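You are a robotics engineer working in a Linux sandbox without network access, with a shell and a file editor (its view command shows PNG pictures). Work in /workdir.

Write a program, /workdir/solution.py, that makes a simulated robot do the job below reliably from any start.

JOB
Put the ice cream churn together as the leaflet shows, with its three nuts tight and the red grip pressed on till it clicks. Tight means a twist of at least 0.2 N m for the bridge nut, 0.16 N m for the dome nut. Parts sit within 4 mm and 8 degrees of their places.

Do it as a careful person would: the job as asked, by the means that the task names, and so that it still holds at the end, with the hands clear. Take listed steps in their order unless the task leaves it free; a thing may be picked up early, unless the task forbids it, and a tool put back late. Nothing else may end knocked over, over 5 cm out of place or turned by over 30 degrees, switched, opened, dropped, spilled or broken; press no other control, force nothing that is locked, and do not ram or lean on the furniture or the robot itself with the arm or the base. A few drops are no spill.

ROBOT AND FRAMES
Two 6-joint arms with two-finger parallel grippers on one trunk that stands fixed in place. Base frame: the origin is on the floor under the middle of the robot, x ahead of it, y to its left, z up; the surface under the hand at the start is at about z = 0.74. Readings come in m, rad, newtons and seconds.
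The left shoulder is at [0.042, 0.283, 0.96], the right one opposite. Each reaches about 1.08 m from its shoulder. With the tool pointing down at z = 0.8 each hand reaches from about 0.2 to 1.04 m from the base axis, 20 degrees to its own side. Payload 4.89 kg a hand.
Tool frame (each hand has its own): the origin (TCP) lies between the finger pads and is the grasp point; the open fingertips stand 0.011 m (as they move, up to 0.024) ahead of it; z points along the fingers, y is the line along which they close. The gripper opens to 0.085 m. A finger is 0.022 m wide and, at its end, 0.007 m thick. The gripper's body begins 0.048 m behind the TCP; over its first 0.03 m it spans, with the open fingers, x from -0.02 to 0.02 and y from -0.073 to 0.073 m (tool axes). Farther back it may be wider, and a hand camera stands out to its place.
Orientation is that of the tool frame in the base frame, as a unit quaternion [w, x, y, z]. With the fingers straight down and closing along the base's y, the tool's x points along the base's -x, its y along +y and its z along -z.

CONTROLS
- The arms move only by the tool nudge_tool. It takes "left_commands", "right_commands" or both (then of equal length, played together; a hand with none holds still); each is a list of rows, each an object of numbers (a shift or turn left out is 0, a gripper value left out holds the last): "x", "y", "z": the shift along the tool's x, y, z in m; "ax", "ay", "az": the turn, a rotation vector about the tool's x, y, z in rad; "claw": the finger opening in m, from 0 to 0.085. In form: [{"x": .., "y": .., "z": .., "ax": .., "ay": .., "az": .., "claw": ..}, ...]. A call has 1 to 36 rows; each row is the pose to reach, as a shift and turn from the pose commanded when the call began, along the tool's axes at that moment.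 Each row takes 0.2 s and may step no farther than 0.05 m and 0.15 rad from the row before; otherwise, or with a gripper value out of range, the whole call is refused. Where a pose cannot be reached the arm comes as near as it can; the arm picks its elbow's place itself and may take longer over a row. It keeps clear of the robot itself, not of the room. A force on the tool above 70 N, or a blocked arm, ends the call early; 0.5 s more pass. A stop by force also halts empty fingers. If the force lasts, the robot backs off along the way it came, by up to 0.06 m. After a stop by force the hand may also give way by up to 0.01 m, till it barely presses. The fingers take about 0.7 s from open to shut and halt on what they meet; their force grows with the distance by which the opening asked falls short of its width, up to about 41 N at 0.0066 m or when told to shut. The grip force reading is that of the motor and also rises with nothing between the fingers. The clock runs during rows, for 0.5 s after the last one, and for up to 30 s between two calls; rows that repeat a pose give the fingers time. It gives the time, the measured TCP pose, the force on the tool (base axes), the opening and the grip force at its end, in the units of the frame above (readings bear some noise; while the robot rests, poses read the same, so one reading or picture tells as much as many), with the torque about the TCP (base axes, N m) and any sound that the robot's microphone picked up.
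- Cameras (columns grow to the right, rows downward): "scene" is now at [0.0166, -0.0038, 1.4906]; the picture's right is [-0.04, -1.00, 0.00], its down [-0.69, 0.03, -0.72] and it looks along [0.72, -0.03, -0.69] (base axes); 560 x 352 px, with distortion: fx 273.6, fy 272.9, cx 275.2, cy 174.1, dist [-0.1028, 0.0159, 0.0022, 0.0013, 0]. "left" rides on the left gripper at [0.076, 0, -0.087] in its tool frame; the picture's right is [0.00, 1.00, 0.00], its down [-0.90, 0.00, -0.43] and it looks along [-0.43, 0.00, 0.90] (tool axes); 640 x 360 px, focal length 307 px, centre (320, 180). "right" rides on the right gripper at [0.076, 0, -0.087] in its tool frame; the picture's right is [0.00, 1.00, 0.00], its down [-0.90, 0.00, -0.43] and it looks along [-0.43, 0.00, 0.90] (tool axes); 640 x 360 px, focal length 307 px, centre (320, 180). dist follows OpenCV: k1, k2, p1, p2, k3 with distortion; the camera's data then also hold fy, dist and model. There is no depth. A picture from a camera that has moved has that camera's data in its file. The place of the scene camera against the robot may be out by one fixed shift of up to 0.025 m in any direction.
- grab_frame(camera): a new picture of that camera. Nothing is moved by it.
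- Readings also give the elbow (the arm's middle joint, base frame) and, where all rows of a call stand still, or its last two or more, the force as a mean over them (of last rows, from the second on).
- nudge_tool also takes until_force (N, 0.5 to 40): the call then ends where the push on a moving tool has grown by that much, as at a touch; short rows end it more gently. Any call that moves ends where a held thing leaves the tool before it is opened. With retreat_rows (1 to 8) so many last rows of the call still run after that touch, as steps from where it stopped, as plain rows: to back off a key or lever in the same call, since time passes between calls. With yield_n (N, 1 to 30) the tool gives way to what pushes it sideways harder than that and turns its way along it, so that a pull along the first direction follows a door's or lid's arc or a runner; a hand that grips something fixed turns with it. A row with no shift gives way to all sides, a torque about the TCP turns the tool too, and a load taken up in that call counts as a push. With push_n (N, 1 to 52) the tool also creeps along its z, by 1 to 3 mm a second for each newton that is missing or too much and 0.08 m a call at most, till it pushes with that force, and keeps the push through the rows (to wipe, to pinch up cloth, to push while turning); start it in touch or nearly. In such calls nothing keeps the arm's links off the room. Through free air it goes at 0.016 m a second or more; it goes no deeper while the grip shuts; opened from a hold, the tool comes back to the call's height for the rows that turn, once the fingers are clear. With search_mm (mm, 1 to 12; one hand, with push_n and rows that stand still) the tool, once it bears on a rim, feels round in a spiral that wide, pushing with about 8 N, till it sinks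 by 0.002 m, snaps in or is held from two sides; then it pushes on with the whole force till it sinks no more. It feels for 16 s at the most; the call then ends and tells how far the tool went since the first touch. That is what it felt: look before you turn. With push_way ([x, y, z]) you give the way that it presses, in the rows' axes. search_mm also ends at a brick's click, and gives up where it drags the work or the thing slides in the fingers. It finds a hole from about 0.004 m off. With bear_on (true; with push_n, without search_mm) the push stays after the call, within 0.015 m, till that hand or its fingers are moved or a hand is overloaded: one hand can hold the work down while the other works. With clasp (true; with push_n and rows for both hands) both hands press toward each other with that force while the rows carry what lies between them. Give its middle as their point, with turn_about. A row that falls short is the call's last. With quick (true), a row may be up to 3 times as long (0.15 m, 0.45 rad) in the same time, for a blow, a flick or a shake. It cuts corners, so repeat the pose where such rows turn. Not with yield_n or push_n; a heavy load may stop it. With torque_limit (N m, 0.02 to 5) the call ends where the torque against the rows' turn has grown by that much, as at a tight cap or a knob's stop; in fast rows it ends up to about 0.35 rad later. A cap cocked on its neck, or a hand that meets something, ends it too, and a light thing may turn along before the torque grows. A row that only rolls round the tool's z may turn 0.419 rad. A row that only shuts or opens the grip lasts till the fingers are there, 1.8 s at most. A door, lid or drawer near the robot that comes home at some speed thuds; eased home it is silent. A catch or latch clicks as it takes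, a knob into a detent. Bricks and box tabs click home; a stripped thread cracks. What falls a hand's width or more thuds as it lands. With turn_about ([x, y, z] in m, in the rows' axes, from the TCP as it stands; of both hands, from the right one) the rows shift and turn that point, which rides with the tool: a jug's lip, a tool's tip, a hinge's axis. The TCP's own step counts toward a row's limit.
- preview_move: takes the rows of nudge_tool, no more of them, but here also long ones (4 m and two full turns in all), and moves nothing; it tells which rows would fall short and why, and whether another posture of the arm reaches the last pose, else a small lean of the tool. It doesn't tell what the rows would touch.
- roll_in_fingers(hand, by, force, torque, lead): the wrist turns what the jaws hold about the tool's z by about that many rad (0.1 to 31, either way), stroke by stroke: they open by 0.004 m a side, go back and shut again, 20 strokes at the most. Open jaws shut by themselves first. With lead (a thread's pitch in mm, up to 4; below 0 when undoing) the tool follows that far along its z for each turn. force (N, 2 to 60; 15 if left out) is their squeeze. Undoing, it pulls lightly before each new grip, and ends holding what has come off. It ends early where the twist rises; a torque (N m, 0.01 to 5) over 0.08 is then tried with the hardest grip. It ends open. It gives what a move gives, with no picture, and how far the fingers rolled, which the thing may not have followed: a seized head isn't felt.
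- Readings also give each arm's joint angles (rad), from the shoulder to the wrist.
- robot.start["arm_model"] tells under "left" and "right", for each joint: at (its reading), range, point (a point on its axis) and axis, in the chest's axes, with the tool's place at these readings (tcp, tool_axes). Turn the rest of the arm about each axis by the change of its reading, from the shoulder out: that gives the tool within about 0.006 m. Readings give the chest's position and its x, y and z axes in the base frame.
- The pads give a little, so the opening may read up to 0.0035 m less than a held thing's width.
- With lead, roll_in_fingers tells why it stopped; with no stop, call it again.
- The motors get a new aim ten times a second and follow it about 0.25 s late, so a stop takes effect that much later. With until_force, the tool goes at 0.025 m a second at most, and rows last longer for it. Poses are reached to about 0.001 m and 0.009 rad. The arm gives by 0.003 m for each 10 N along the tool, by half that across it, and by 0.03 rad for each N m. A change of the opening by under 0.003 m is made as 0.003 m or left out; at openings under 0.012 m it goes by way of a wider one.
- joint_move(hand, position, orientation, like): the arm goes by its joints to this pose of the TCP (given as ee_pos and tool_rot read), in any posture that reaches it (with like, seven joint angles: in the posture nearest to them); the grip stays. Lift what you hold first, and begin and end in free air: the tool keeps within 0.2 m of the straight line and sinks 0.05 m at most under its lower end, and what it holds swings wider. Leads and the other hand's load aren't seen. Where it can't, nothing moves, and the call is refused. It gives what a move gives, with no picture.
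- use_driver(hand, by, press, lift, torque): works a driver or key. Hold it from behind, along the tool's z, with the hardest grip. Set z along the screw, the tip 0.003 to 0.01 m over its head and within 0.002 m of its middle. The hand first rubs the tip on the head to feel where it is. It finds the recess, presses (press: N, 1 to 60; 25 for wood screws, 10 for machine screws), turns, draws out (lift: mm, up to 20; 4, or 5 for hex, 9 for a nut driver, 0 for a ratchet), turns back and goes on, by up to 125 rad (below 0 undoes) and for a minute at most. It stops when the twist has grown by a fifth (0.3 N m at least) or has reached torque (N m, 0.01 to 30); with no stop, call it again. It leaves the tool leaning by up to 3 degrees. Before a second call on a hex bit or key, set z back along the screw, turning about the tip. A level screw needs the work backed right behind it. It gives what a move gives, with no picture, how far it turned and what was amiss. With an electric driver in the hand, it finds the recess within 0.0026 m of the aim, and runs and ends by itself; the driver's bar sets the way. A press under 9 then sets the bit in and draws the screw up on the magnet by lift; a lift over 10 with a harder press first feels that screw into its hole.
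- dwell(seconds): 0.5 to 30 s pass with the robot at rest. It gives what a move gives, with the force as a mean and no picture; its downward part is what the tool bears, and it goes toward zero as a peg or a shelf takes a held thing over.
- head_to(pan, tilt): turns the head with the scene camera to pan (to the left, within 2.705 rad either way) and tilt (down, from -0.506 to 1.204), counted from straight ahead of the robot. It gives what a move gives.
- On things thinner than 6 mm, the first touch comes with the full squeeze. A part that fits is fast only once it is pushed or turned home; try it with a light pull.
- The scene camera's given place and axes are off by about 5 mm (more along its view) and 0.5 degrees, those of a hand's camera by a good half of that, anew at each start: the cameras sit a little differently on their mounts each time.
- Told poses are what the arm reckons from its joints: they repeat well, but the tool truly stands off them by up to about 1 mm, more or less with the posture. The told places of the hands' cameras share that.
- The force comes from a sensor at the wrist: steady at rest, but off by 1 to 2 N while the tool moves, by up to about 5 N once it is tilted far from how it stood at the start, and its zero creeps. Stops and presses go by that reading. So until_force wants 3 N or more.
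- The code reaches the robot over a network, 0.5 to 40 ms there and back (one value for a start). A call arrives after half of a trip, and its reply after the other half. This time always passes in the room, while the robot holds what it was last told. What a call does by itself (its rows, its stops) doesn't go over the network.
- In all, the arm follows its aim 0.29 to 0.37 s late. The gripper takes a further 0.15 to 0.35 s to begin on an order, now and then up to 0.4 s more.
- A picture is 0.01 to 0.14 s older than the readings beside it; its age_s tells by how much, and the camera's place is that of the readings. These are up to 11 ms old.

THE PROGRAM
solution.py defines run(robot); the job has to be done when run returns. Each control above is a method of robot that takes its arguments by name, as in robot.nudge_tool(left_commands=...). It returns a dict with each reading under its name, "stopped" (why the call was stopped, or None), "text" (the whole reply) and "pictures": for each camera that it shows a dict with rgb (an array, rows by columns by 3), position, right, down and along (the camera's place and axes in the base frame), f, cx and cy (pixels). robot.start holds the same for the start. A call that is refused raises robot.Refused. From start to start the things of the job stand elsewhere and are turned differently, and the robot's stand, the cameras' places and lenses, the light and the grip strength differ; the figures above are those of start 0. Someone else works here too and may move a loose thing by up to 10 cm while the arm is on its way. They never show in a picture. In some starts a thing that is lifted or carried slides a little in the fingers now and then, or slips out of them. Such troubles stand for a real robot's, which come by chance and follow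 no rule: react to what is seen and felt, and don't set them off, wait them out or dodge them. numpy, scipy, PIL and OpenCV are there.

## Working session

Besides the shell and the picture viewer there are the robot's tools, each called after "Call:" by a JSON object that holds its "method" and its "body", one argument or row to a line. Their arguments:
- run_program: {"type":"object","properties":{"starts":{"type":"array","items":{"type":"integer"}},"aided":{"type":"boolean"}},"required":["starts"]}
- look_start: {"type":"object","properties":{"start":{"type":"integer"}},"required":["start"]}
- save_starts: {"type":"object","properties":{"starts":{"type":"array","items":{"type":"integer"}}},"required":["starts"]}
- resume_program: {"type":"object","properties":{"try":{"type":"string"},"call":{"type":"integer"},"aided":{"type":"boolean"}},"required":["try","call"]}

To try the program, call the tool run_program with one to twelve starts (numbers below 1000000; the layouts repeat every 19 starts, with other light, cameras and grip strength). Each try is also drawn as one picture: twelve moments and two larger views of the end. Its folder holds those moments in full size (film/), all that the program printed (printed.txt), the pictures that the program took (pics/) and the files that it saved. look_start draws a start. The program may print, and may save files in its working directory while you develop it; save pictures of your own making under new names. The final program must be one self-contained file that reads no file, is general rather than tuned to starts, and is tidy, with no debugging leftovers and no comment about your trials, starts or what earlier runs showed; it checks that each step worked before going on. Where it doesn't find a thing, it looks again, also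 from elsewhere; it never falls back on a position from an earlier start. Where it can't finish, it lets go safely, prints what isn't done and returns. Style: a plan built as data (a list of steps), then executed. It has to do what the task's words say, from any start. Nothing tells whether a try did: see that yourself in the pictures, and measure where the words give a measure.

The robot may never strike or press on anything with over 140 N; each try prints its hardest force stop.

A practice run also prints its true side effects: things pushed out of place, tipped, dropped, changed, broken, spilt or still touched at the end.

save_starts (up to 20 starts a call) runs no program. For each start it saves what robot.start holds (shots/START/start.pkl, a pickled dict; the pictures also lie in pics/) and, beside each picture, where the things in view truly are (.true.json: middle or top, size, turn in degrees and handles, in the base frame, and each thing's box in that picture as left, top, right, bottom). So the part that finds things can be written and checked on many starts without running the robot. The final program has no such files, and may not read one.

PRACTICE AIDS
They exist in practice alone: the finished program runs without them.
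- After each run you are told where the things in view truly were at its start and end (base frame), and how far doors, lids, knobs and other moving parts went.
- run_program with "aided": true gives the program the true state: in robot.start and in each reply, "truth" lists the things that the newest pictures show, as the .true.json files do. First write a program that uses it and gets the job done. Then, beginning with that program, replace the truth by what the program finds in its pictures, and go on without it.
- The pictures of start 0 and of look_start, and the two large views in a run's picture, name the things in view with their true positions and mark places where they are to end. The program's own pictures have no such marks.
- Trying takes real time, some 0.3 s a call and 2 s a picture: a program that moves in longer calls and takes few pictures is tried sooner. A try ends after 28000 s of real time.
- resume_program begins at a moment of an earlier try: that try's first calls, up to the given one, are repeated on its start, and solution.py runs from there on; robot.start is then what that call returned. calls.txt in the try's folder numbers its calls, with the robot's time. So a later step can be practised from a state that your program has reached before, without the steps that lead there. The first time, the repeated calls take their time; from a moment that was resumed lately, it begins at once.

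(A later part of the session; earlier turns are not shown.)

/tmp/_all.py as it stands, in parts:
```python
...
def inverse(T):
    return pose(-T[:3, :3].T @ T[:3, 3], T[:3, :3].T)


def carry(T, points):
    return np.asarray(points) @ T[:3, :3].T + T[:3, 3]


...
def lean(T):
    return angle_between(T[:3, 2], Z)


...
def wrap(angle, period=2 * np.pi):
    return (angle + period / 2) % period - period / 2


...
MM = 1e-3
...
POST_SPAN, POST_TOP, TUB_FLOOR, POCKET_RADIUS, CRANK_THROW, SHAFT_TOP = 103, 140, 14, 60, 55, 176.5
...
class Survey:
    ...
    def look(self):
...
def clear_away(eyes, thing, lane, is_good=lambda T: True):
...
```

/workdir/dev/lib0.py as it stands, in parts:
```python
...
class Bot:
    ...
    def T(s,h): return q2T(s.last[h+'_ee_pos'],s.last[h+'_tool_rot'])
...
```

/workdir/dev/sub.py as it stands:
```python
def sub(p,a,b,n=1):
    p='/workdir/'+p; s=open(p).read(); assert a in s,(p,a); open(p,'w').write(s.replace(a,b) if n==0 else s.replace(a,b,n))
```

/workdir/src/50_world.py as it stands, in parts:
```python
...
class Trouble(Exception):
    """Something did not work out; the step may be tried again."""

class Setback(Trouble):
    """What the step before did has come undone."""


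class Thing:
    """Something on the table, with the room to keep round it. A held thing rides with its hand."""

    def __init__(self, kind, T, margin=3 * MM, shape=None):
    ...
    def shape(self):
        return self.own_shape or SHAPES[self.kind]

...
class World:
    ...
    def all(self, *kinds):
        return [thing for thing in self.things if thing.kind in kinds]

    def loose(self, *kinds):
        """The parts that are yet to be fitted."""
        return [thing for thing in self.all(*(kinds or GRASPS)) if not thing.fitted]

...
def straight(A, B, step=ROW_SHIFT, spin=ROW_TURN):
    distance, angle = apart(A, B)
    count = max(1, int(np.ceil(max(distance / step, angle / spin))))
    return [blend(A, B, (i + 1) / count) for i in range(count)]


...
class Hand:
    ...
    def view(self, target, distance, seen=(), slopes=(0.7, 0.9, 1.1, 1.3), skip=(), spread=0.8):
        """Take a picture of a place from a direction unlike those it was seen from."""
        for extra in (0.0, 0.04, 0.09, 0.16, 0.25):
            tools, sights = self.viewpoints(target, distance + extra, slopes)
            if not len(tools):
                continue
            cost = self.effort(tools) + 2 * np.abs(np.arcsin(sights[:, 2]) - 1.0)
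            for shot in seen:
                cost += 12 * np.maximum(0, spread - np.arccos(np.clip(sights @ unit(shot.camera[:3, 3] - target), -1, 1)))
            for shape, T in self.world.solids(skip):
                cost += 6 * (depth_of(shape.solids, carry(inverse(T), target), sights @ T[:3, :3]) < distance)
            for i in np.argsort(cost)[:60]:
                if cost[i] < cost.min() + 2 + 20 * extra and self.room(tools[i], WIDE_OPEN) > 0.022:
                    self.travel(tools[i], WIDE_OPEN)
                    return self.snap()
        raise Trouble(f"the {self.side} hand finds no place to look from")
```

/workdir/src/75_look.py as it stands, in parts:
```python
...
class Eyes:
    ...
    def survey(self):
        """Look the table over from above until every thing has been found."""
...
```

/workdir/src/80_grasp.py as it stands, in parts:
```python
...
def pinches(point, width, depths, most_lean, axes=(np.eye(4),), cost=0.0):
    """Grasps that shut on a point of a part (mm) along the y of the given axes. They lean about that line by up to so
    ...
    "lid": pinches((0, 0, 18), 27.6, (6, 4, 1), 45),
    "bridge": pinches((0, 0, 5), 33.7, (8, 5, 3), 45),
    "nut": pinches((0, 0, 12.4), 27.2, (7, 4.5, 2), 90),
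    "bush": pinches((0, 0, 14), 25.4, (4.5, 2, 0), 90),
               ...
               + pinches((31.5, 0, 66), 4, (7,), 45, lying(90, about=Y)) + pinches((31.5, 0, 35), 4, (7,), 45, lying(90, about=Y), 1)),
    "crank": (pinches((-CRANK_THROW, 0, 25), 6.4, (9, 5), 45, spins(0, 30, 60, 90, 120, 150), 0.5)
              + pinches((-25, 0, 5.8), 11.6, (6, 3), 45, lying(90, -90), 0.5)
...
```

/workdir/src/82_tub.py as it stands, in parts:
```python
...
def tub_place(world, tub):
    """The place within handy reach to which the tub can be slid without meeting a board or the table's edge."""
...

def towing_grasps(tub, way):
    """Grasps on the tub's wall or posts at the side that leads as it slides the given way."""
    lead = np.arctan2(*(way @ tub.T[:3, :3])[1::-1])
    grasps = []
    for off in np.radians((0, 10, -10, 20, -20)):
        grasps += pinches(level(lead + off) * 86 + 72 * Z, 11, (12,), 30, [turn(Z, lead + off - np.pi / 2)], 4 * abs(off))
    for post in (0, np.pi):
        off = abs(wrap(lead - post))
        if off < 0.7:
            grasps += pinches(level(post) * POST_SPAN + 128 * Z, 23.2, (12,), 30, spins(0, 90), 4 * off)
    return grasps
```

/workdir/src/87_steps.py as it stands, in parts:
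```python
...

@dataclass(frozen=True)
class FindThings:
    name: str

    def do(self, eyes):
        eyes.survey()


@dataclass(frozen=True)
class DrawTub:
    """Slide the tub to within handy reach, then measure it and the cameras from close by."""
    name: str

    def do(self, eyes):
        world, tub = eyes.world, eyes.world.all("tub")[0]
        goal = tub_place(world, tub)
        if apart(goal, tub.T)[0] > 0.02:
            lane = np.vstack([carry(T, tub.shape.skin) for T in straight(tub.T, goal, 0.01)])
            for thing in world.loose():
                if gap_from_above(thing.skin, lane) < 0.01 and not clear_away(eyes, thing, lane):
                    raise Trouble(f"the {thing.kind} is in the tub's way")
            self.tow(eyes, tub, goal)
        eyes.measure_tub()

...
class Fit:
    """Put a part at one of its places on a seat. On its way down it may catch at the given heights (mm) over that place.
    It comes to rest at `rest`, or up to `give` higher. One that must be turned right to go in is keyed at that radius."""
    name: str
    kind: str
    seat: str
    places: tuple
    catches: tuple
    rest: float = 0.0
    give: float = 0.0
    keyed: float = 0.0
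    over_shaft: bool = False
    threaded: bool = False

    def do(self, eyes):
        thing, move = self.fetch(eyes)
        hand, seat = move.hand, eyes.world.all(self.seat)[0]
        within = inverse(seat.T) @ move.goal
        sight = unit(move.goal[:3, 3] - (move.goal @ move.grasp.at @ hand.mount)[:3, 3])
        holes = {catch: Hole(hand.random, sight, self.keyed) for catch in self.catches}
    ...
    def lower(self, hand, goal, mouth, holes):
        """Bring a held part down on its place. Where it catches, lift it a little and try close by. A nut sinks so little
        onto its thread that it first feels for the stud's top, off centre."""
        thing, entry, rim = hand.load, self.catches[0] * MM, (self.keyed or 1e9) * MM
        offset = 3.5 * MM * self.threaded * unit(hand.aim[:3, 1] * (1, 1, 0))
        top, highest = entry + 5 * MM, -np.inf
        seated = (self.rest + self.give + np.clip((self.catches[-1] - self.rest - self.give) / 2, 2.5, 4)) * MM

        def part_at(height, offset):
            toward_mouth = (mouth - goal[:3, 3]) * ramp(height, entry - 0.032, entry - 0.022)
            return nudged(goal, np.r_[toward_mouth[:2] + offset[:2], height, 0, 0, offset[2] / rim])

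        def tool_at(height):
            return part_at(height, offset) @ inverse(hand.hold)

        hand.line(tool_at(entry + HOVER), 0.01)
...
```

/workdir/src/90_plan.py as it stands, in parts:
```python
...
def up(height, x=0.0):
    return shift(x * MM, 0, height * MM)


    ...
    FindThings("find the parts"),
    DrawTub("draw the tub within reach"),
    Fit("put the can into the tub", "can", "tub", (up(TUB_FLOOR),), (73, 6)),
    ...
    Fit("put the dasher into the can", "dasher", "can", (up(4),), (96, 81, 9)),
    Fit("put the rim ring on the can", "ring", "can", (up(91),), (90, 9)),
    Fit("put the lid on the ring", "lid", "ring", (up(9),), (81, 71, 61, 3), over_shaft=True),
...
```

```bash
cd /workdir; cat src/75_look.py src/70_survey.py; cat dev/dry.py dev/harness.py dev/rec.py dev/head.py dev/build.sh
```

```text
# ----------------------------------------------------------------------------- knowing where things are

STOCK = ("tub", "board", "board", "leaflet", "bridge", "lid", "ring", "pack", "pack", "pack", "pack", "can", "dasher",
         "crank", "grip", "bush", "dome", "spacer", "nut", "nut")
# The least score at which a thing counts as seen.
SURE = {"tub": 0.28, "board": 0.3, "leaflet": 0.3, "bridge": 0.4, "lid": 0.35, "ring": 0.3, "pack": 0.28, "can": 0.36,
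        "dasher": 0.25, "crank": 0.36, "grip": 0.25, "bush": 0.3, "dome": 0.25, "spacer": 0.32, "nut": 0.24}
TWINS = {"bush": "dome", "dome": "bush"}


class Eyes:
    """Finds the things, and keeps the world's picture of them true."""

    def __init__(self, robot, world, hands):
        self.robot, self.world, self.hands = robot, world, hands

    def from_head(self):
        shot = Shot(self.robot.grab_frame(camera="scene")["pictures"]["scene"])
        for hand in self.hands:
            shot.blank_out(hand.balls(hand.tool, hand.joints))
        return shot

    def find_table(self):
        """Place the table roughly, before the arms move. Returns a picture of it from the head."""
        shots = [self.from_head()] + [hand.snap() for hand in self.hands]
        self.world.things = []
        for pan in (0.0, -0.6, 0.6, 0.0):
            self.world.table, score = find_table(shots)
            if score > 0.9 and all(hand.room(hand.tool) > -0.02 for hand in self.hands):
                return shots[0]
            self.robot.head_to(pan=pan, tilt=0.75)
            shots.append(self.from_head())
        raise Trouble("the table is not to be seen")

    def survey(self):
        """Look the table over from above until every thing has been found."""
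        world, scene = self.world, self.find_table()
        unseen = Shape([Block(rectangle(850, 1200, 425), 0, 195), Block(rectangle(350, 900, 650), 0, 290)])
        survey = Survey(self)
        shots = []
        for count in (9, 4, 4):
            world.things = [Thing("unseen", world.table, 0, unseen)]
            shots += [survey.look() for _ in range(count)]
            missing = self.take_stock(shots, scene)
            if not missing:
                return
        if {"tub", "board"} & set(missing):
            raise Trouble("not found: " + ", ".join(missing))

    def take_stock(self, shots, scene):
        world, missing = self.world, []
        for hand in self.hands:
            hand.mount = NOMINAL_MOUNT
            own = [shot for shot in shots if shot.hand is hand]
            if own:
                centre_mount(hand, own[:3])
        world.table, world.things = find_table(shots)[0], []
        view = PlanView(shots, world.table @ shift(-0.03, -0.63), 0.72, 1.26)
        for kind in STOCK:
            back = PlanView(shots + [scene], world.table @ shift(0.42, -0.5), 0.4, 1.0)
            taken = world.solids(() if kind == "board" else world.all("board", "racks", "holders"))
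            score, T = sightings(kind, back if kind == "leaflet" else view, world.solids(), taken)[0]
            log("found", kind, round(score, 2))
            if score < SURE[kind]:
                missing.append(kind)
                continue
            world.things.append(Thing(kind, squared_up(kind, T), {"board": 0, "leaflet": 0.01}.get(kind, 3 * MM)))
            if kind == "board":
                T = T @ turn(Z, np.pi * (T[:3, 0] @ world.table[:3, 0] < 0))
                fixture = max("racks", "holders", key=lambda k: agreement(matches_for(SHAPES[k], T, shots, 2), T))
                world.things.append(Thing(fixture, T, MM))
            if kind == "leaflet":
                self.calibrate(shots, world.all("tub", "board"))
        return missing

    def calibrate(self, shots, landmarks):
        for hand in self.hands:
            own = [shot for shot in shots if shot.hand is hand]
            if own:
                calibrate(hand, own, [(thing.shape, thing.T) for thing in landmarks])

    def nearest_hand(self, point):
        return min(self.hands, key=lambda hand: np.linalg.norm(point - shoulder(hand.side)))

    def views(self, hand, target, distance, count=2, skip=()):
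        shots = []
        for _ in range(count):
            shots.append(hand.view(target, distance, shots, skip=skip))
        return shots

    def search(self, thing, shots, around, span):
        """Look for a thing in a square round a place."""
        view = PlanView(shots, shift(around[0] - span, around[1] - span, TABLE), 2 * span, 2 * span)
        flat = self.world.all("board", "racks", "holders")
        return sightings(thing.kind, view, self.world.solids([thing]), self.world.solids([thing, *flat]))

    def refit(self, thing, shots):
        """Fit a loose thing closely. One that is seen to lie flat is taken to lie quite flat."""
        others = self.world.solids([thing])
        T, matches = fit(thing.shape, thing.T, shots, stiffness(0.004, 0.15), others, (4, 2, 1.5))
        score = agreement(matches, T)
        upward = max(np.vstack([T[:3, :3].T, -T[:3, :3].T]), key=lambda axis: axis[2])
        if angle_between(upward, Z) < 0.2 and (thing.kind in TURNS or abs(T[2, 2]) > 0.9):
            levelling = turn(unit(np.cross(upward, Z)), angle_between(upward, Z))
            guess = about(carry(T, thing.shape.centre), levelling) @ T
            flat, matches = fit(thing.shape, guess, shots, stiffness(0.004, (0.0005, 0.0005, 0.15)), others, (2, 1.5))
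            if agreement(matches, flat) > 0.9 * score:
                T, score = flat, agreement(matches, flat)
        thing.T = squared_up(thing.kind, T)
        return score

    def look_closely(self, thing):
        """Fit a loose thing at or next to its known place. Returns the pictures, or None if it is not there."""
        shots = self.views(self.nearest_hand(thing.centre), thing.centre, 0.15 + thing.shape.radius, skip=[thing])
        score, T = self.search(thing, shots, thing.centre, 0.024 + thing.shape.radius / 4)[0]
        before = thing.T
        known = self.refit(thing, shots)
        if score > 1.1 * known * max(0.6, plausibility(thing.kind, thing.T, self.world.solids([thing]))):
            thing.T = T
            known = self.refit(thing, shots)
        log("locate", thing.kind, round(score, 2), round(known, 2), thing.centre, round(np.degrees(lean(thing.T))), round(lowest(thing.kind, thing.T), 4))
        self.tell_from_twin(thing, known, shots)
        thing.lost = known < SURE[thing.kind]
        if thing.lost:
            thing.T = before
        return None if thing.lost else shots

    def tell_from_twin(self, thing, score, shots):
        """The two brass parts look alike from afar. If one turns out to be the other, their names are swapped."""
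        kind, others = TWINS.get(thing.kind), self.world.solids([thing])
        if kind and not any(twin.fitted for twin in self.world.all(kind)):
            rival, T = best_fit(kind, all_rests(kind, thing.centre, others), shots, others)
            log("twin", round(rival, 2))
            if rival > max(1.05 * score, SURE[kind]):
                for twin in self.world.all(kind):
                    twin.kind = thing.kind
                thing.kind, thing.T, thing.lost = kind, T, False
                raise Trouble(f"the {kind} was mistaken for the {TWINS[kind]}")

    def look_around(self, thing, span):
        """Look for a lost thing near where it was, keeping clear of wherever it may be; with no span, all over the table.
        Returns close pictures of it, or None."""
        world, before, around = self.world, thing.T, thing.centre
        tall = min(2 * thing.shape.radius, 0.18) / MM
        unseen = Thing("unseen", shift(*around[:2], TABLE), 0, Shape([rod(100 + tall / 2, 0, tall)]))
        world.things.append(unseen)
        try:
            if span:
                shots = self.views(self.nearest_hand(around), around, 0.2 + span / 2, 2 + int(span / 0.15), [unseen, thing])
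            else:
                survey = Survey(self)
                shots = [survey.look() for _ in range(10)]
        finally:
            world.things.remove(unseen)
        for score, T in self.search(thing, shots, around if span else carry(world.table, 0.3 * X), span or 0.65)[:2]:
            log("search", thing.kind, span, round(score, 2))
            if score > 0.75 * SURE[thing.kind]:
                thing.T = T
                if close := self.look_closely(thing):
                    return close
        thing.T = before
        return None

    def locate(self, thing, spans=(0.18, 0.35, None)):
        """Look at a loose thing closely, and ever more widely if it is not where it was. Returns the close pictures."""
        shots = None if thing.lost else self.look_closely(thing)
        for span in spans:
            shots = shots or self.look_around(thing, span)
        if not shots:
            raise Trouble(f"the {thing.kind} is not to be seen")
        for other in self.world.loose():
            if other is not thing and gap_from_above(other.skin, thing.skin) < 0.15:
                self.follow(other, shots)
        return shots

    def follow(self, thing, shots):
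        """If the pictures show a thing's place but not the thing, see whether they show it close by."""
        T, matches = fit(thing.shape, thing.T, shots, stiffness(0.003, 0.05), self.world.solids([thing]), (4, 2))
        if any(len(match) > match.total / 2 for match in matches) and agreement(matches, T) < SURE[thing.kind]:
            score, T = self.search(thing, shots, thing.centre, 0.12)[0]
            log("neighbour", thing.kind, round(score, 2), thing.centre, carry(T, thing.shape.centre))
            if score > 1.3 * SURE[thing.kind]:
                thing.T = squared_up(thing.kind, T)

    def hunt(self, kind):
        """Look all over the table for a part that has not been seen yet."""
        thing = Thing(kind, self.world.table @ shift(0.7))
        thing.lost = True
        self.locate(thing, [None])
        self.world.things.append(thing)
        return thing

    def measure_tub(self):
        """Measure the tub from all sides, and by it how the cameras sit."""
        tub, shots = self.world.all("tub")[0], []
        for hand in self.hands:
            if np.linalg.norm(tub.centre - shoulder(hand.side)) < 0.95:
                shots += self.views(hand, tub.centre, 0.25, 3, [tub])
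        tub.T = fit(tub.shape, tub.T, shots, FLAT, (), (12, 6, 3))[0]
        self.calibrate(shots, [tub])
        tub.T, matches = fit(tub.shape, tub.T, shots, stiffness((0.003, 0.003, 0.001), (0.0005, 0.0005, 0.02)), (), (2, 1.5))
        tub.margin = 0
        log("tub", agreement(matches, tub.T), tub.T[:3, 3], [step_between(NOMINAL_MOUNT, h.mount) * 1e3 for h in self.hands])
        if agreement(matches, tub.T) < SURE["tub"]:
            self.locate(tub)
            raise Trouble("the tub was not where it was expected")

    def remeasure(self, thing, shots, skip=()):
        """Fit anew a part of the work, which may have given a little."""
        tilt = 0.02 if thing.kind in ("dasher", "crank") else 0.002
        prior = stiffness((0.0015, 0.0015, 0.001), (tilt, tilt, 0.02 if thing.kind in TURNS else 1e-4))
        T, matches = fit(thing.shape, thing.T, shots, prior, self.world.solids([thing, *skip]), (4, 2, 1.5))
        log("seat", thing.kind, round(agreement(matches, T), 2), step_between(thing.T, T) * 1e3, T[:3, 3])
        thing.T = moved(T, (thing.T[2, 3] - T[2, 3]) * Z)
        return agreement(matches, T)

    def measure_crank(self):
        """See which way the crank points. It may droop on its shaft, but is taken to be level."""
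        crank = self.world.all("crank")[0]
        shots = self.views(self.nearest_hand(crank.centre), crank.T[:3, 3], 0.21, skip=[crank])
        prior, others = stiffness(0.0015, (0.06, 0.06, 0.15)), self.world.solids([crank])
        fits = [fit(crank.shape, crank.T @ turn(Z, k * np.pi / 12), shots, prior, others) for k in range(24)]
        score, T = max(((agreement(matches, T), T) for T, matches in fits), key=first)
        log("crank", round(score, 2), step_between(crank.T, T) * 1e3)
        if score < SURE["crank"]:
            raise Trouble("the crank is not to be seen on its shaft")
        crank.T = frame(np.r_[T[:2, 3], crank.T[2, 3]], Z, T[:3, 0])
        return crank

    def sits(self, hand, thing, place, give=0.0):
        """Whether a part that was let go sits at its place, or at most so much higher. If not, it is taken to be where
        it is seen, or lost."""
        thing.T, shots, others = place, [hand.snap()], self.world.solids([thing])
        prior = stiffness((0.002, 0.002, 0.004), (0.04, 0.04, 0.05 if thing.kind in TURNS else 1e-4))
        middle = pose(thing.shape.centre)
        for highest in (give, 0.1):
            shots.append(hand.view(thing.centre, 0.13 + thing.shape.radius, shots, skip=[thing]))
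            fits = [fit(thing.shape, lifted(place, rise), shots, prior, others, (6, 3, 1.5)) for rise in np.arange(0, highest + MM, 4 * MM)]
            score, T = max(((agreement(matches, T), T) for T, matches in fits), key=first)
            off = step_between(place @ middle, T @ middle)
            log("confirm", thing.kind, round(score, 2), off * 1e3)
            thing.lost = score < SURE[thing.kind]
            if not thing.lost and np.hypot(*off[:2]) < 0.004 and -0.004 < off[2] < 0.0035 + give and np.linalg.norm(off[3:]) < 0.17:
                if thing.kind not in ("pack", "dasher"):
                    thing.T = pose(np.r_[T[:2, 3], (T if give else place)[2, 3]], place[:3, :3])
                return True
        thing.T = place if thing.lost else T
        return False


# ----------------------------------------------------------------------------- looking the table over


class Survey:
    """Picks views so that every part of the table's working area is seen from several sides."""

    def __init__(self, eyes):
        world = eyes.world
        self.cells = grid_over(world.table @ shift(z=0.02), np.arange(0.02, 0.6, 0.05), np.arange(-0.55, 0.56, 0.05)).reshape(-1, 3)
        targets = grid_over(world.table, np.arange(0.05, 0.5, 0.1), np.arange(-0.5, 0.51, 0.125)).reshape(-1, 3)
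        self.options = []
        for hand in eyes.hands:
            shot = Shot(eyes.robot.start["pictures"][hand.side], hand)
            batches = [hand.viewpoints(p, d, (1.1, 1.35))[0] for p in targets for d in (0.36, 0.44)]
            worth = np.concatenate([self.worth(shot, tools @ hand.mount) for tools in batches if len(tools)])
            self.options.append((hand, np.concatenate(batches), worth, np.ones(len(worth), bool)))
        self.need = np.ones(len(self.cells), np.float32)

    def worth(self, shot, cameras):
        """How well each cell shows from each of the places of a camera."""
        offsets = self.cells - cameras[:, None, :3, 3]
        local = offsets @ cameras[:, :3, :3]
        pixels = local[..., :2] / np.maximum(local[..., 2:], 1e-3) * shot.focal + shot.middle
        shown = shot.inside(pixels, 15) * sample(shot.clear_view(), np.clip(pixels, -1, 2000))
        return np.float32(shown * ramp(np.linalg.norm(offsets, axis=-1), 0.72, 0.45) * ramp(-unit(offsets)[..., 2], 0.5, 0.8))

    def look(self):
        while True:
            gains = [np.where(usable, worth @ self.need * (1 - 0.04 * hand.effort(tools)), -1.0)
                     for hand, tools, worth, usable in self.options]
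            which = int(np.argmax([gain.max(initial=-1.0) for gain in gains]))
            hand, tools, worth, usable = self.options[which]
            if not usable.any():
                raise Trouble("no new place is left to look from")
            for i in np.argsort(-gains[which])[:60]:
                if usable[i] and hand.room(tools[i], WIDE_OPEN) > 0.02:
                    usable &= np.linalg.norm(tools[:, :3, 3] - tools[i, :3, 3], axis=1) > 0.11
                    hand.travel(tools[i], WIDE_OPEN)
                    self.need *= 1 - 0.7 * worth[i]
                    return hand.snap()
                usable[i] = False


# planning-only dry run: python3 dev/dry.py [drop=RATE] RUN...
exec(open('/workdir/dev/sv.py').read().replace("__name__=='__main__'","False"))
import random, traceback
VERB='v' in sys.argv; RATE=float(([a[5:] for a in sys.argv if a.startswith('drop=')] or [0])[0]); SEED=int(([a[5:] for a in sys.argv if a.startswith('seed=')] or [0])[0])
class Refused(Exception): pass
class Mock:
    def __init__(s,P):
        s.Refused=Refused; s.start=P; s.T={h:read_pose(P,h) for h in SIDE}; s.w={h:.085 for h in SIDE}; s.block={h:0 for h in SIDE}
        s.calls=s.rows=s.pics=0; s.floor=None; s.drop=None; s.worst=1
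    def reply(s,**kw):
        r={'stopped':None,'text':'','t':0,**kw}
        for h in SIDE:
            q=Rotation.from_matrix(s.T[h][:3,:3]).as_quat(); j=joints_for(h,s.T[h])
            r.update({h+'_ee_pos':s.T[h][:3,3].tolist(),h+'_tool_rot':[q[3],*q[:3]],h+'_grip_width':s.w[h],h+'_force':[0,0,0],h+'_joint angles':np.insert(j,2,0).tolist()})
        return r
    def nudge_tool(s,left_commands=None,right_commands=None,**kw):
        s.calls+=1
        for h,rows in (('left',left_commands),('right',right_commands)):
            if not rows: continue
            assert 1<=len(rows)<=36
            T0=prev=s.T[h]; hand=s.hands[h]
            for r in rows:
                T=T0@pose([r.get(k,0) for k in 'xyz'],turn([r.get(k,0) for k in('ax','ay','az')])[:3,:3])
                d,a=apart(prev,T); assert d<=0.05 and a<=0.15,(d,a)
                if not reachable(h,T): NOTES.append('unreachable row %s step %s'%(h,s.step)); T=prev
                s.T[h]=prev=T; s.rows+=1
                if 'claw' in r: s.w[h]=max(r['claw'],s.block[h])
                if s.floor and 'until_force' in kw and s.floor(T): return s.reply(stopped='force')
            if hand.load and hand.load.kind!='tub' and not s.floor and random.random()<RATE and gap_from_above(hand.load.skin,hand.world.all('tub')[0].skin)>.03:
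                th=hand.load; s.w[h]=s.block[h]=0
                for _ in range(200):
                    way=random.randrange(th.kind=='dasher',len(RESTS[th.kind])); R=random.choice(rest_poses(th.kind,way))
                    if abs(wrap(lean(R),np.pi/2))>.1 and th.kind in('can','crank'): continue
                    p=carry(s.T[h]@hand.hold,th.shape.centre)+np.random.normal(size=3)*.04; o=hand.world.solids([th])
                    T=shift(*p[:2],TABLE)@R; T=lifted(T,min(tops_at(carry(T,th.shape.skin),o).max(),BOARD)-TABLE)
                    if hand.world.room(np.c_[carry(T,th.shape.skin),np.zeros(len(th.shape.skin))][None],[th])[0]>-.0005 and carry(inverse(hand.world.table),p)[0]>.05: break
                th.true=T; NOTES.append('DROP %s lean %d'%(th.kind,np.degrees(lean(T))))
        return s.reply(heard='snap' if 'push_n' in kw else '')
    def roll_in_fingers(s,**kw): return s.reply(stopped='torque asked')
class Dummy:
    def __init__(s,hand): s.hand=hand; s.tool=hand.tool; s.camera=s.tool@hand.mount; M.pics+=1
Hand.snap=lambda s: Dummy(s)
def fit(shape,T,*a,**k): return T,[]
def agreement(*a): return .7
def check_hold(*a,**k): pass
def calibrate(*a): pass
def search(s,thing,*a):
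    T=thing.__dict__.pop('true',thing.T)
    if thing.shape.radius<.025:
        sk=carry(T,thing.shape.skin); T=lifted(T,max(0,(tops_at(sk,s.world.solids([t for t in s.world.things if t.kind!='board']))-sk[:,2]).max()))
    thing.T=T; return [(.7,squared_up(thing.kind,T))]
Eyes.search=search; Eyes.follow=Eyes.tell_from_twin=lambda *a: None
_grip,_let_go,_lower,_set_down,_fork,_press=grip,let_go,Fit.lower,set_down,pin_forked,Press.do
def grip(th,move,shots): M.block[move.hand.side]=move.grasp.width; _grip(th,move,shots)
def let_go(hand,o): M.block[hand.side]=0; _let_go(hand,o)
def lower(s,hand,goal,mouth,holes):
    def floor(T):
        P=T@hand.hold; return P[2,3]-goal[2,3]<(s.catches[0] if s.threaded and np.hypot(*(P[:2,3]-goal[:2,3]))>.003 else s.rest)*MM
    M.floor=floor
    try: return _lower(s,hand,goal,mouth,holes)
    finally: M.floor=None
def set_down(hand,goal):
    _set_down(hand,goal); [t for t in hand.world.things if apart(t.T,goal)[0]<.006][0].T=goal
def pin_forked(hand,tool): M.block[hand.side]=.0064; return _fork(hand,tool)
def press(s,eyes):
    z=eyes.world.all('grip')[0].T[2,3]+.0396+tip_ahead(0); M.floor=lambda T:T[2,3]<z
    try: _press(s,eyes)
    finally: M.floor=None
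Fit.lower=lower; Press.do=press
def log(*a):
    if a[0]=='STEP': M.step=[s is a[1] for s in PLAN].index(True); t=time.time(); (t-M.t>25) and NOTES.append('%ds before %d'%(t-M.t,M.step)); M.t=t
    if a[0] in('aside','TROUBLE','steady','towed') or a[0]=='move' and max(a[3])>40: NOTES.append('%d:%s'%(M.step,' '.join(str(np.round(x,2) if isinstance(x,(np.ndarray,float)) else x) for x in a)))
    if VERB: sys.stdout.write(' '.join(map(str,a))[:150]+'\n')
def print(*a): pass
for run in [a for a in sys.argv[1:] if 'start' in a] or RUNS:
    random.seed(SEED); np.random.seed(SEED); NOTES=[]; t0=time.time(); w,S,tr=cached(run); M=Mock(w.robot.start); M.t=t0; w.robot=M; M.hands={h.side:h for h in w.hands}
    for h in w.hands: h.robot=M
    for t in w.world.things: t.margin={'board':0,'leaflet':.01,'racks':MM,'holders':MM}.get(t.kind,3*MM)
    try:
        undone=carry_out(M,w,PLAN[1:]); [h.park() for h in w.hands]
    except Exception: NOTES.append(traceback.format_exc()[-700:]); undone=PLAN
    sys.stdout.write('%s %s %ds calls %d rows %d pics %d | %s\n'%(run,'FAILED '+undone[0].name if undone else 'ok',time.time()-t0,M.calls,M.rows,M.pics,'; '.join(NOTES))); sys.stdout.flush()
import os, traceback
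np.set_printoptions(precision=4,suppress=True,linewidth=200)
REC=WORK=None; T0=time.time()
def extras(r): return {k:v for k,v in r.items() if not k.startswith(('left','right','chest','head','stopped in')) and k not in('pictures','truth','text') and v is not None}
def log(*a):
    if a[0]=='STEP':
        i=[s is a[1] for s in PLAN].index(True)
        if not os.path.exists('state%d.pkl'%i): dump(WORK,'state%d.pkl'%i,i)
        REC.tag='%d %s'%(i,getattr(a[1],'kind','')); a=('== %d %s real %.0f sim %.0f'%(i,a[1].name,time.time()-T0,REC.last['t']),)
    a=[np.round(x,1 if np.abs(x).max()>2 or len(x)==6 else 4) if isinstance(x,np.ndarray) else x.replace('the force on the tool changed by as much as was asked; the commanded pose now lies on the row\'s line, as far along as the tool got','F').replace(' hand)',')').replace('stopped in ','') if isinstance(x,str) else x for x in a]
    with open('log.txt','a') as f: print('[%d]'%(REC.n if REC else 0),*a,file=f)
    if a[0]=='TROUBLE' and not any(h.load for h in WORK.hands): dump(WORK,'trouble%d.pkl'%REC.n,int(REC.tag.split()[0]))
def dump(w,name,index):
    pickle.dump(dict(index=index,call=REC.n,table=w.world.table,things=[dict(t.__dict__) for t in w.world.things if t.kind!='unseen'],mounts=[h.mount for h in w.hands],replies=[{k:v for k,v in h.reply.items() if k not in('pictures','truth')} for h in w.hands],aims=[h.aim for h in w.hands]),open(name,'wb'))
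def restore(w,f):
    d=pickle.load(open(f,'rb')); w.world.table=d['table']; REC.n=d['call']
    for s in d['things']:
        t=Thing(s['kind'],s['T']); t.__dict__.update(s); w.world.things.append(t)
    for h,m,a in zip(w.hands,d['mounts'],d['aims']): h.mount=m; h.aim=a
    return d['index']
def run(robot):
    global REC,WORK
    REC=robot=Rec(robot); i0=0
    if RESUME: robot.start=dict(robot.start,pictures=pickle.load(open(os.path.dirname(RESUME)+'/start.pkl','rb'))['pictures'])
    pickle.dump(robot.start,open('start.pkl','wb'))
    w=WORK=set_up(robot)
    if RESUME: i0=restore(w,RESUME)
    try:
        undone=carry_out(robot,w,PLAN[i0:STOP])
        if not any(h.load for h in w.hands): dump(w,'end.pkl',len(PLAN[:STOP])-len(undone))
        if not STOP:
            for h in w.hands: attempt(robot,h.park)
        print('FAILED at '+undone[0].name if undone else 'done',round(time.time()-T0))
    except Exception: log(traceback.format_exc()); print(robot.tag,traceback.format_exc()[-200:])
    finally: log({k:(v[0],round(v[1])) for k,v in robot.times.items()},'cpu',round(time.process_time()))
import pickle, time
class Rec:
    """dev wrapper: records pictures"""
    def __init__(s,robot):
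        s.r=robot; s.start=robot.start; s.Refused=robot.Refused; s.shots=[]; s.last=robot.start; s.tag=''; s.truth={}; s.n=0; s.note=None; s.times={}
        s.see(robot.start)
    def see(s,r):
        s.now=r.get('truth') or []
        for t in s.now:
            if t['name'] not in('freezer pack','bridge nut'): s.truth[t['name']]=t
    def __getattr__(s,name):
        f=getattr(s.r,name)
        def call(**kw):
            t=time.time(); r=f(**kw); c=s.times.setdefault(name,[0,0]); c[0]+=1; c[1]+=time.time()-t; s.n+=(name!='preview_move')
            if name=='grab_frame':
                p=dict(r['pictures'][kw['camera']]); s.see(r)
                p.update(hand=kw['camera'],tag=s.tag,truth=r.get('truth'),call=s.n,note=s.note,state={k:v for k,v in s.last.items() if k not in('pictures','truth','text')})
                pickle.dump(p,open('shots.seq','ab'))
            elif name!='preview_move':
                s.last=r
                odd=[l for l in r['text'].split('\n') if l.strip() and not l.startswith(('left_','right_','chest','head','t:','fingers rolled','strokes','stopped')) and 'changed by as much as was asked' not in l and 'joints allow' not in l]
                if odd: log('TEXT',name,' | '.join(odd)[:400],list(extras(r)))
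            return r
        return call
NAMES={'churn tub':'tub','cream can':'can','freezer pack':'pack','churn dasher':'dasher','rim ring':'ring','churn lid':'lid','churn bridge':'bridge','brass bush':'bush','short spacer':'spacer','churn crank':'crank','bridge nut':'nut','dome nut':'dome','crank grip':'grip'}
def read_shots(run):
    import os
    d=run if '/' in run else '/workdir/runs/'+run
    if os.path.exists(d+'/shots.pkl'): return pickle.load(open(d+'/shots.pkl','rb'))
    out=[]
    with open(d+'/shots.seq','rb') as f:
        while f.peek(1): out.append(pickle.load(f))
    return out
import contextlib
import copy
import functools
import itertools
from dataclasses import dataclass

import cv2
import numpy as np
from scipy.spatial import cKDTree
from scipy.spatial.distance import cdist
from scipy.spatial.transform import Rotation

#!/bin/bash
cd /workdir; cat dev/head.py src/*.py "$@" > solution.py
```

```bash
cd /workdir; export OMP_NUM_THREADS=1; cp -r src old/src_018; python3 - <<'EOF'
exec(open('/workdir/dev/sub.py').read())
sub('src/50_world.py','''class Setback(Trouble):
    """What the step before did has come undone."""
''','''class Setback(Trouble):
    """What the step before did has come undone."""


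class NoView(Trouble):
    """A hand has no place from which to look at something."""
''')
sub('src/50_world.py','''raise Trouble(f"the {self.side} hand finds no place to look from")''','''raise NoView(f"the {self.side} hand finds no place to look from")''')
sub('src/75_look.py','''                shots = [survey.look() for _ in range(10)]
        finally:''','''                shots = [survey.look() for _ in range(10)]
        except NoView:
            return None
        finally:''')
sub('src/82_tub.py','''def towing_grasps(''','''def tub_lane(tub, goal):
    return np.vstack([carry(T, tub.shape.skin) for T in straight(tub.T, goal, 0.01)])


def towing_grasps(''')
sub('src/87_steps.py','''            lane = np.vstack([carry(T, tub.shape.skin) for T in straight(tub.T, goal, 0.01)])
''','''            lane = tub_lane(tub, goal)
''')
sub('src/87_steps.py','''@dataclass(frozen=True)
class DrawTub:''','''@dataclass(frozen=True)
class Secure:
    """Where a round part lies so that it could roll off the table, try to move it to a safe place."""
    name: str
    kinds: tuple

    def do(self, eyes):
        world, tub = eyes.world, eyes.world.all("tub")[0]

        def is_safe(T, edge=0.1):
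            return abs(wrap(lean(T), np.pi)) < 0.1 or carry(inverse(world.table), T[:3, 3])[0] > edge

        for thing in world.loose(*self.kinds):
            if (thing.lost or not is_safe(thing.T, 0.08)) and thing.fetched < 3:
                thing.fetched += 1
                clear_away(eyes, thing, tub_lane(tub, tub_place(world, tub)), is_safe)


@dataclass(frozen=True)
class DrawTub:''')
sub('src/90_plan.py','''    DrawTub("draw''','''    Secure("move rolling parts away from the table's edge", ("grip", "bush", "dome", "spacer")),
    DrawTub("draw''')
sub('src/87_steps.py','''    It comes to rest at `rest`, or up to `give` higher. One that must be turned right to go in is keyed at that radius."""''','''    It comes to rest at `rest`, or up to `give` higher; from under `drop` it slides home by itself. One that must be
    turned right to go in is keyed at that radius."""''')
sub('src/87_steps.py','''    give: float = 0.0
    keyed''','''    give: float = 0.0
    drop: float = 0.0
    keyed''')
sub('src/87_steps.py','''        seated = (self.rest + self.give + np.clip((self.catches[-1] - self.rest - self.give) / 2, 2.5, 4)) * MM
''','''        seated = max(self.drop, self.rest + self.give + np.clip((self.catches[-1] - self.rest - self.give) / 2, 2.5, 4)) * MM
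''')
sub('src/90_plan.py','''(up(91),), (90, 9)),''','''(up(91),), (90, 9), drop=7.8),''')
sub('src/80_grasp.py','''    "bridge": pinches((0, 0, 5), 33.7, (8, 5, 3), 45),
''','''    "bridge": pinches((0, 0, 5), 33.7, (8, 5, 3), 45) + pinches((18, 0, 5), 33.7, (8, 5, 3), 45, cost=2),
''')
sub('src/80_grasp.py','''    "crank": (pinches((-CRANK_THROW, 0, 25)''','''    "bridge": pinches((35, 0, 5), 33.7, (5, 3), 45, cost=2.5) + pinches((60, 0, 5), 33.7, (5, 3), 45, cost=3),
    "crank": (pinches((-CRANK_THROW, 0, 25)''')
EOF
grep -n "PLAN\[" dev/*.py; cat dev/stat.py; nproc; ls runs | tail -40 | tr '\n' ' '; cat dev/sv.py
```

```text
dev/dry.py:80:        undone=carry_out(M,w,PLAN[1:]); [h.park() for h in w.hands]
dev/harness.py:29:        undone=carry_out(robot,w,PLAN[i0:STOP])
dev/harness.py:30:        if not any(h.load for h in w.hands): dump(w,'end.pkl',len(PLAN[:STOP])-len(undone))
import re,sys,glob,collections
import numpy as np
rows=collections.defaultdict(list)
for f in sorted(sum([glob.glob(f'/workdir/runs/{p}*/log.txt') for p in sys.argv[1:]],[])):
    st=f.split('start')[1].split('/')[0]; cur=None; pecks=[]
    for l in open(f):
        m=re.match(r'\[\d+\] == (\d+)',l)
        if m: cur=int(m[1]); pecks=[]
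        m=re.match(r'\[\d+\] peck .*? (-?[\d.]+) \[([^\]]*)\]',l)
        if m: pecks.append((float(m[1]),[float(x) for x in m[2].split()]))
        m=re.match(r'\[\d+\] confirm (\w+) ([\d.]+) \[([^\]]*)\]',l)
        if m:
            o=np.array([float(x) for x in m[3].split()])
            rows[m[1]+('' if pecks else '*')].append((st,len(pecks),pecks[-1][0] if pecks else 0,float(m[2]),o[2],np.hypot(*o[:2]),np.degrees(np.linalg.norm(o[3:])/1e3))); pecks=[]
for k,v in rows.items():
    a=np.array([r[1:] for r in v],float)
    print('%-7s n%-2d pecks %s | h %.1f..%.1f score %.2f..%.2f z %.1f..%.1f xy<%.1f ang<%.1f'%(k,len(v),' '.join('%s:%d'%r[:2] for r in v if r[1]>1+(k in('nut','dome'))),a[:,1].min(),a[:,1].max(),a[:,2].min(),a[:,2].max(),a[:,3].min(),a[:,3].max(),a[:,4].max(),a[:,5].max()))
1
008_start23 008_start24 008_start25 008_start26 008_start27 008_start28 009_start0 010_start0 011_start0 011_start22 011_start26 012_start0 013_start26 014_start29 014_start30 014_start31 014_start32 014_start33 014_start38 015_start38 016_start34 016_start35 016_start36 016_start37 016_start40 016_start42 016_start47 016_start48 016_start50 016_start51 018_start53 018_start54 018_start55 018_start58 018_start59 018_start60 018_start62 018_start63 018_start64 018_start65 exec(open('/workdir/dev/ev.py').read())
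RUNS=['008_start%d'%i for i in range(19,29)]+['014_start%d'%i for i in (29,30,31,32,33)]
def survey_of(run):
    P=pickle.load(open(f'/workdir/runs/{run}/start.pkl','rb'))
    class R: start=P
    w=set_up(R); H={h.side:h for h in w.hands}
    S=[Shot(p,H[p['hand']],p['state'][p['hand']+'_grip_width']) for p in read_shots(run) if run.startswith('008') or p['tag'].split()[0]=='0']
    return w,S[:9],Shot(P['pictures']['scene'])
def cached(run):
    w,S,sc=survey_of(run); d=pickle.load(open(f'/tmp/sv_{run}.pkl','rb')); w.world.table=d['table']
    w.world.things=[Thing(k,T) for k,T in d['things']]
    for h,m in zip(w.hands,d['mounts']): h.mount=m
    return w,S,d['truth']
if __name__=='__main__' and sys.argv[1:2]==['go']:
  for run in sys.argv[2:] or RUNS:
    t=time.time(); w,S,sc=survey_of(run); L=[]
    log=lambda *a: L.append('%s %.2f'%a[1:3])
    miss=w.take_stock(S,sc); tr=first_truth(run)
    print(run,round(time.time()-t),'missing',miss,errors(w.world.things,tr),len(tr),' '.join(L[-9:]),flush=True)
    pickle.dump(dict(table=w.world.table,things=[(t.kind,t.T) for t in w.world.things],mounts=[h.mount for h in w.hands],truth=tr),open(f'/tmp/sv_{run}.pkl','wb'))
```

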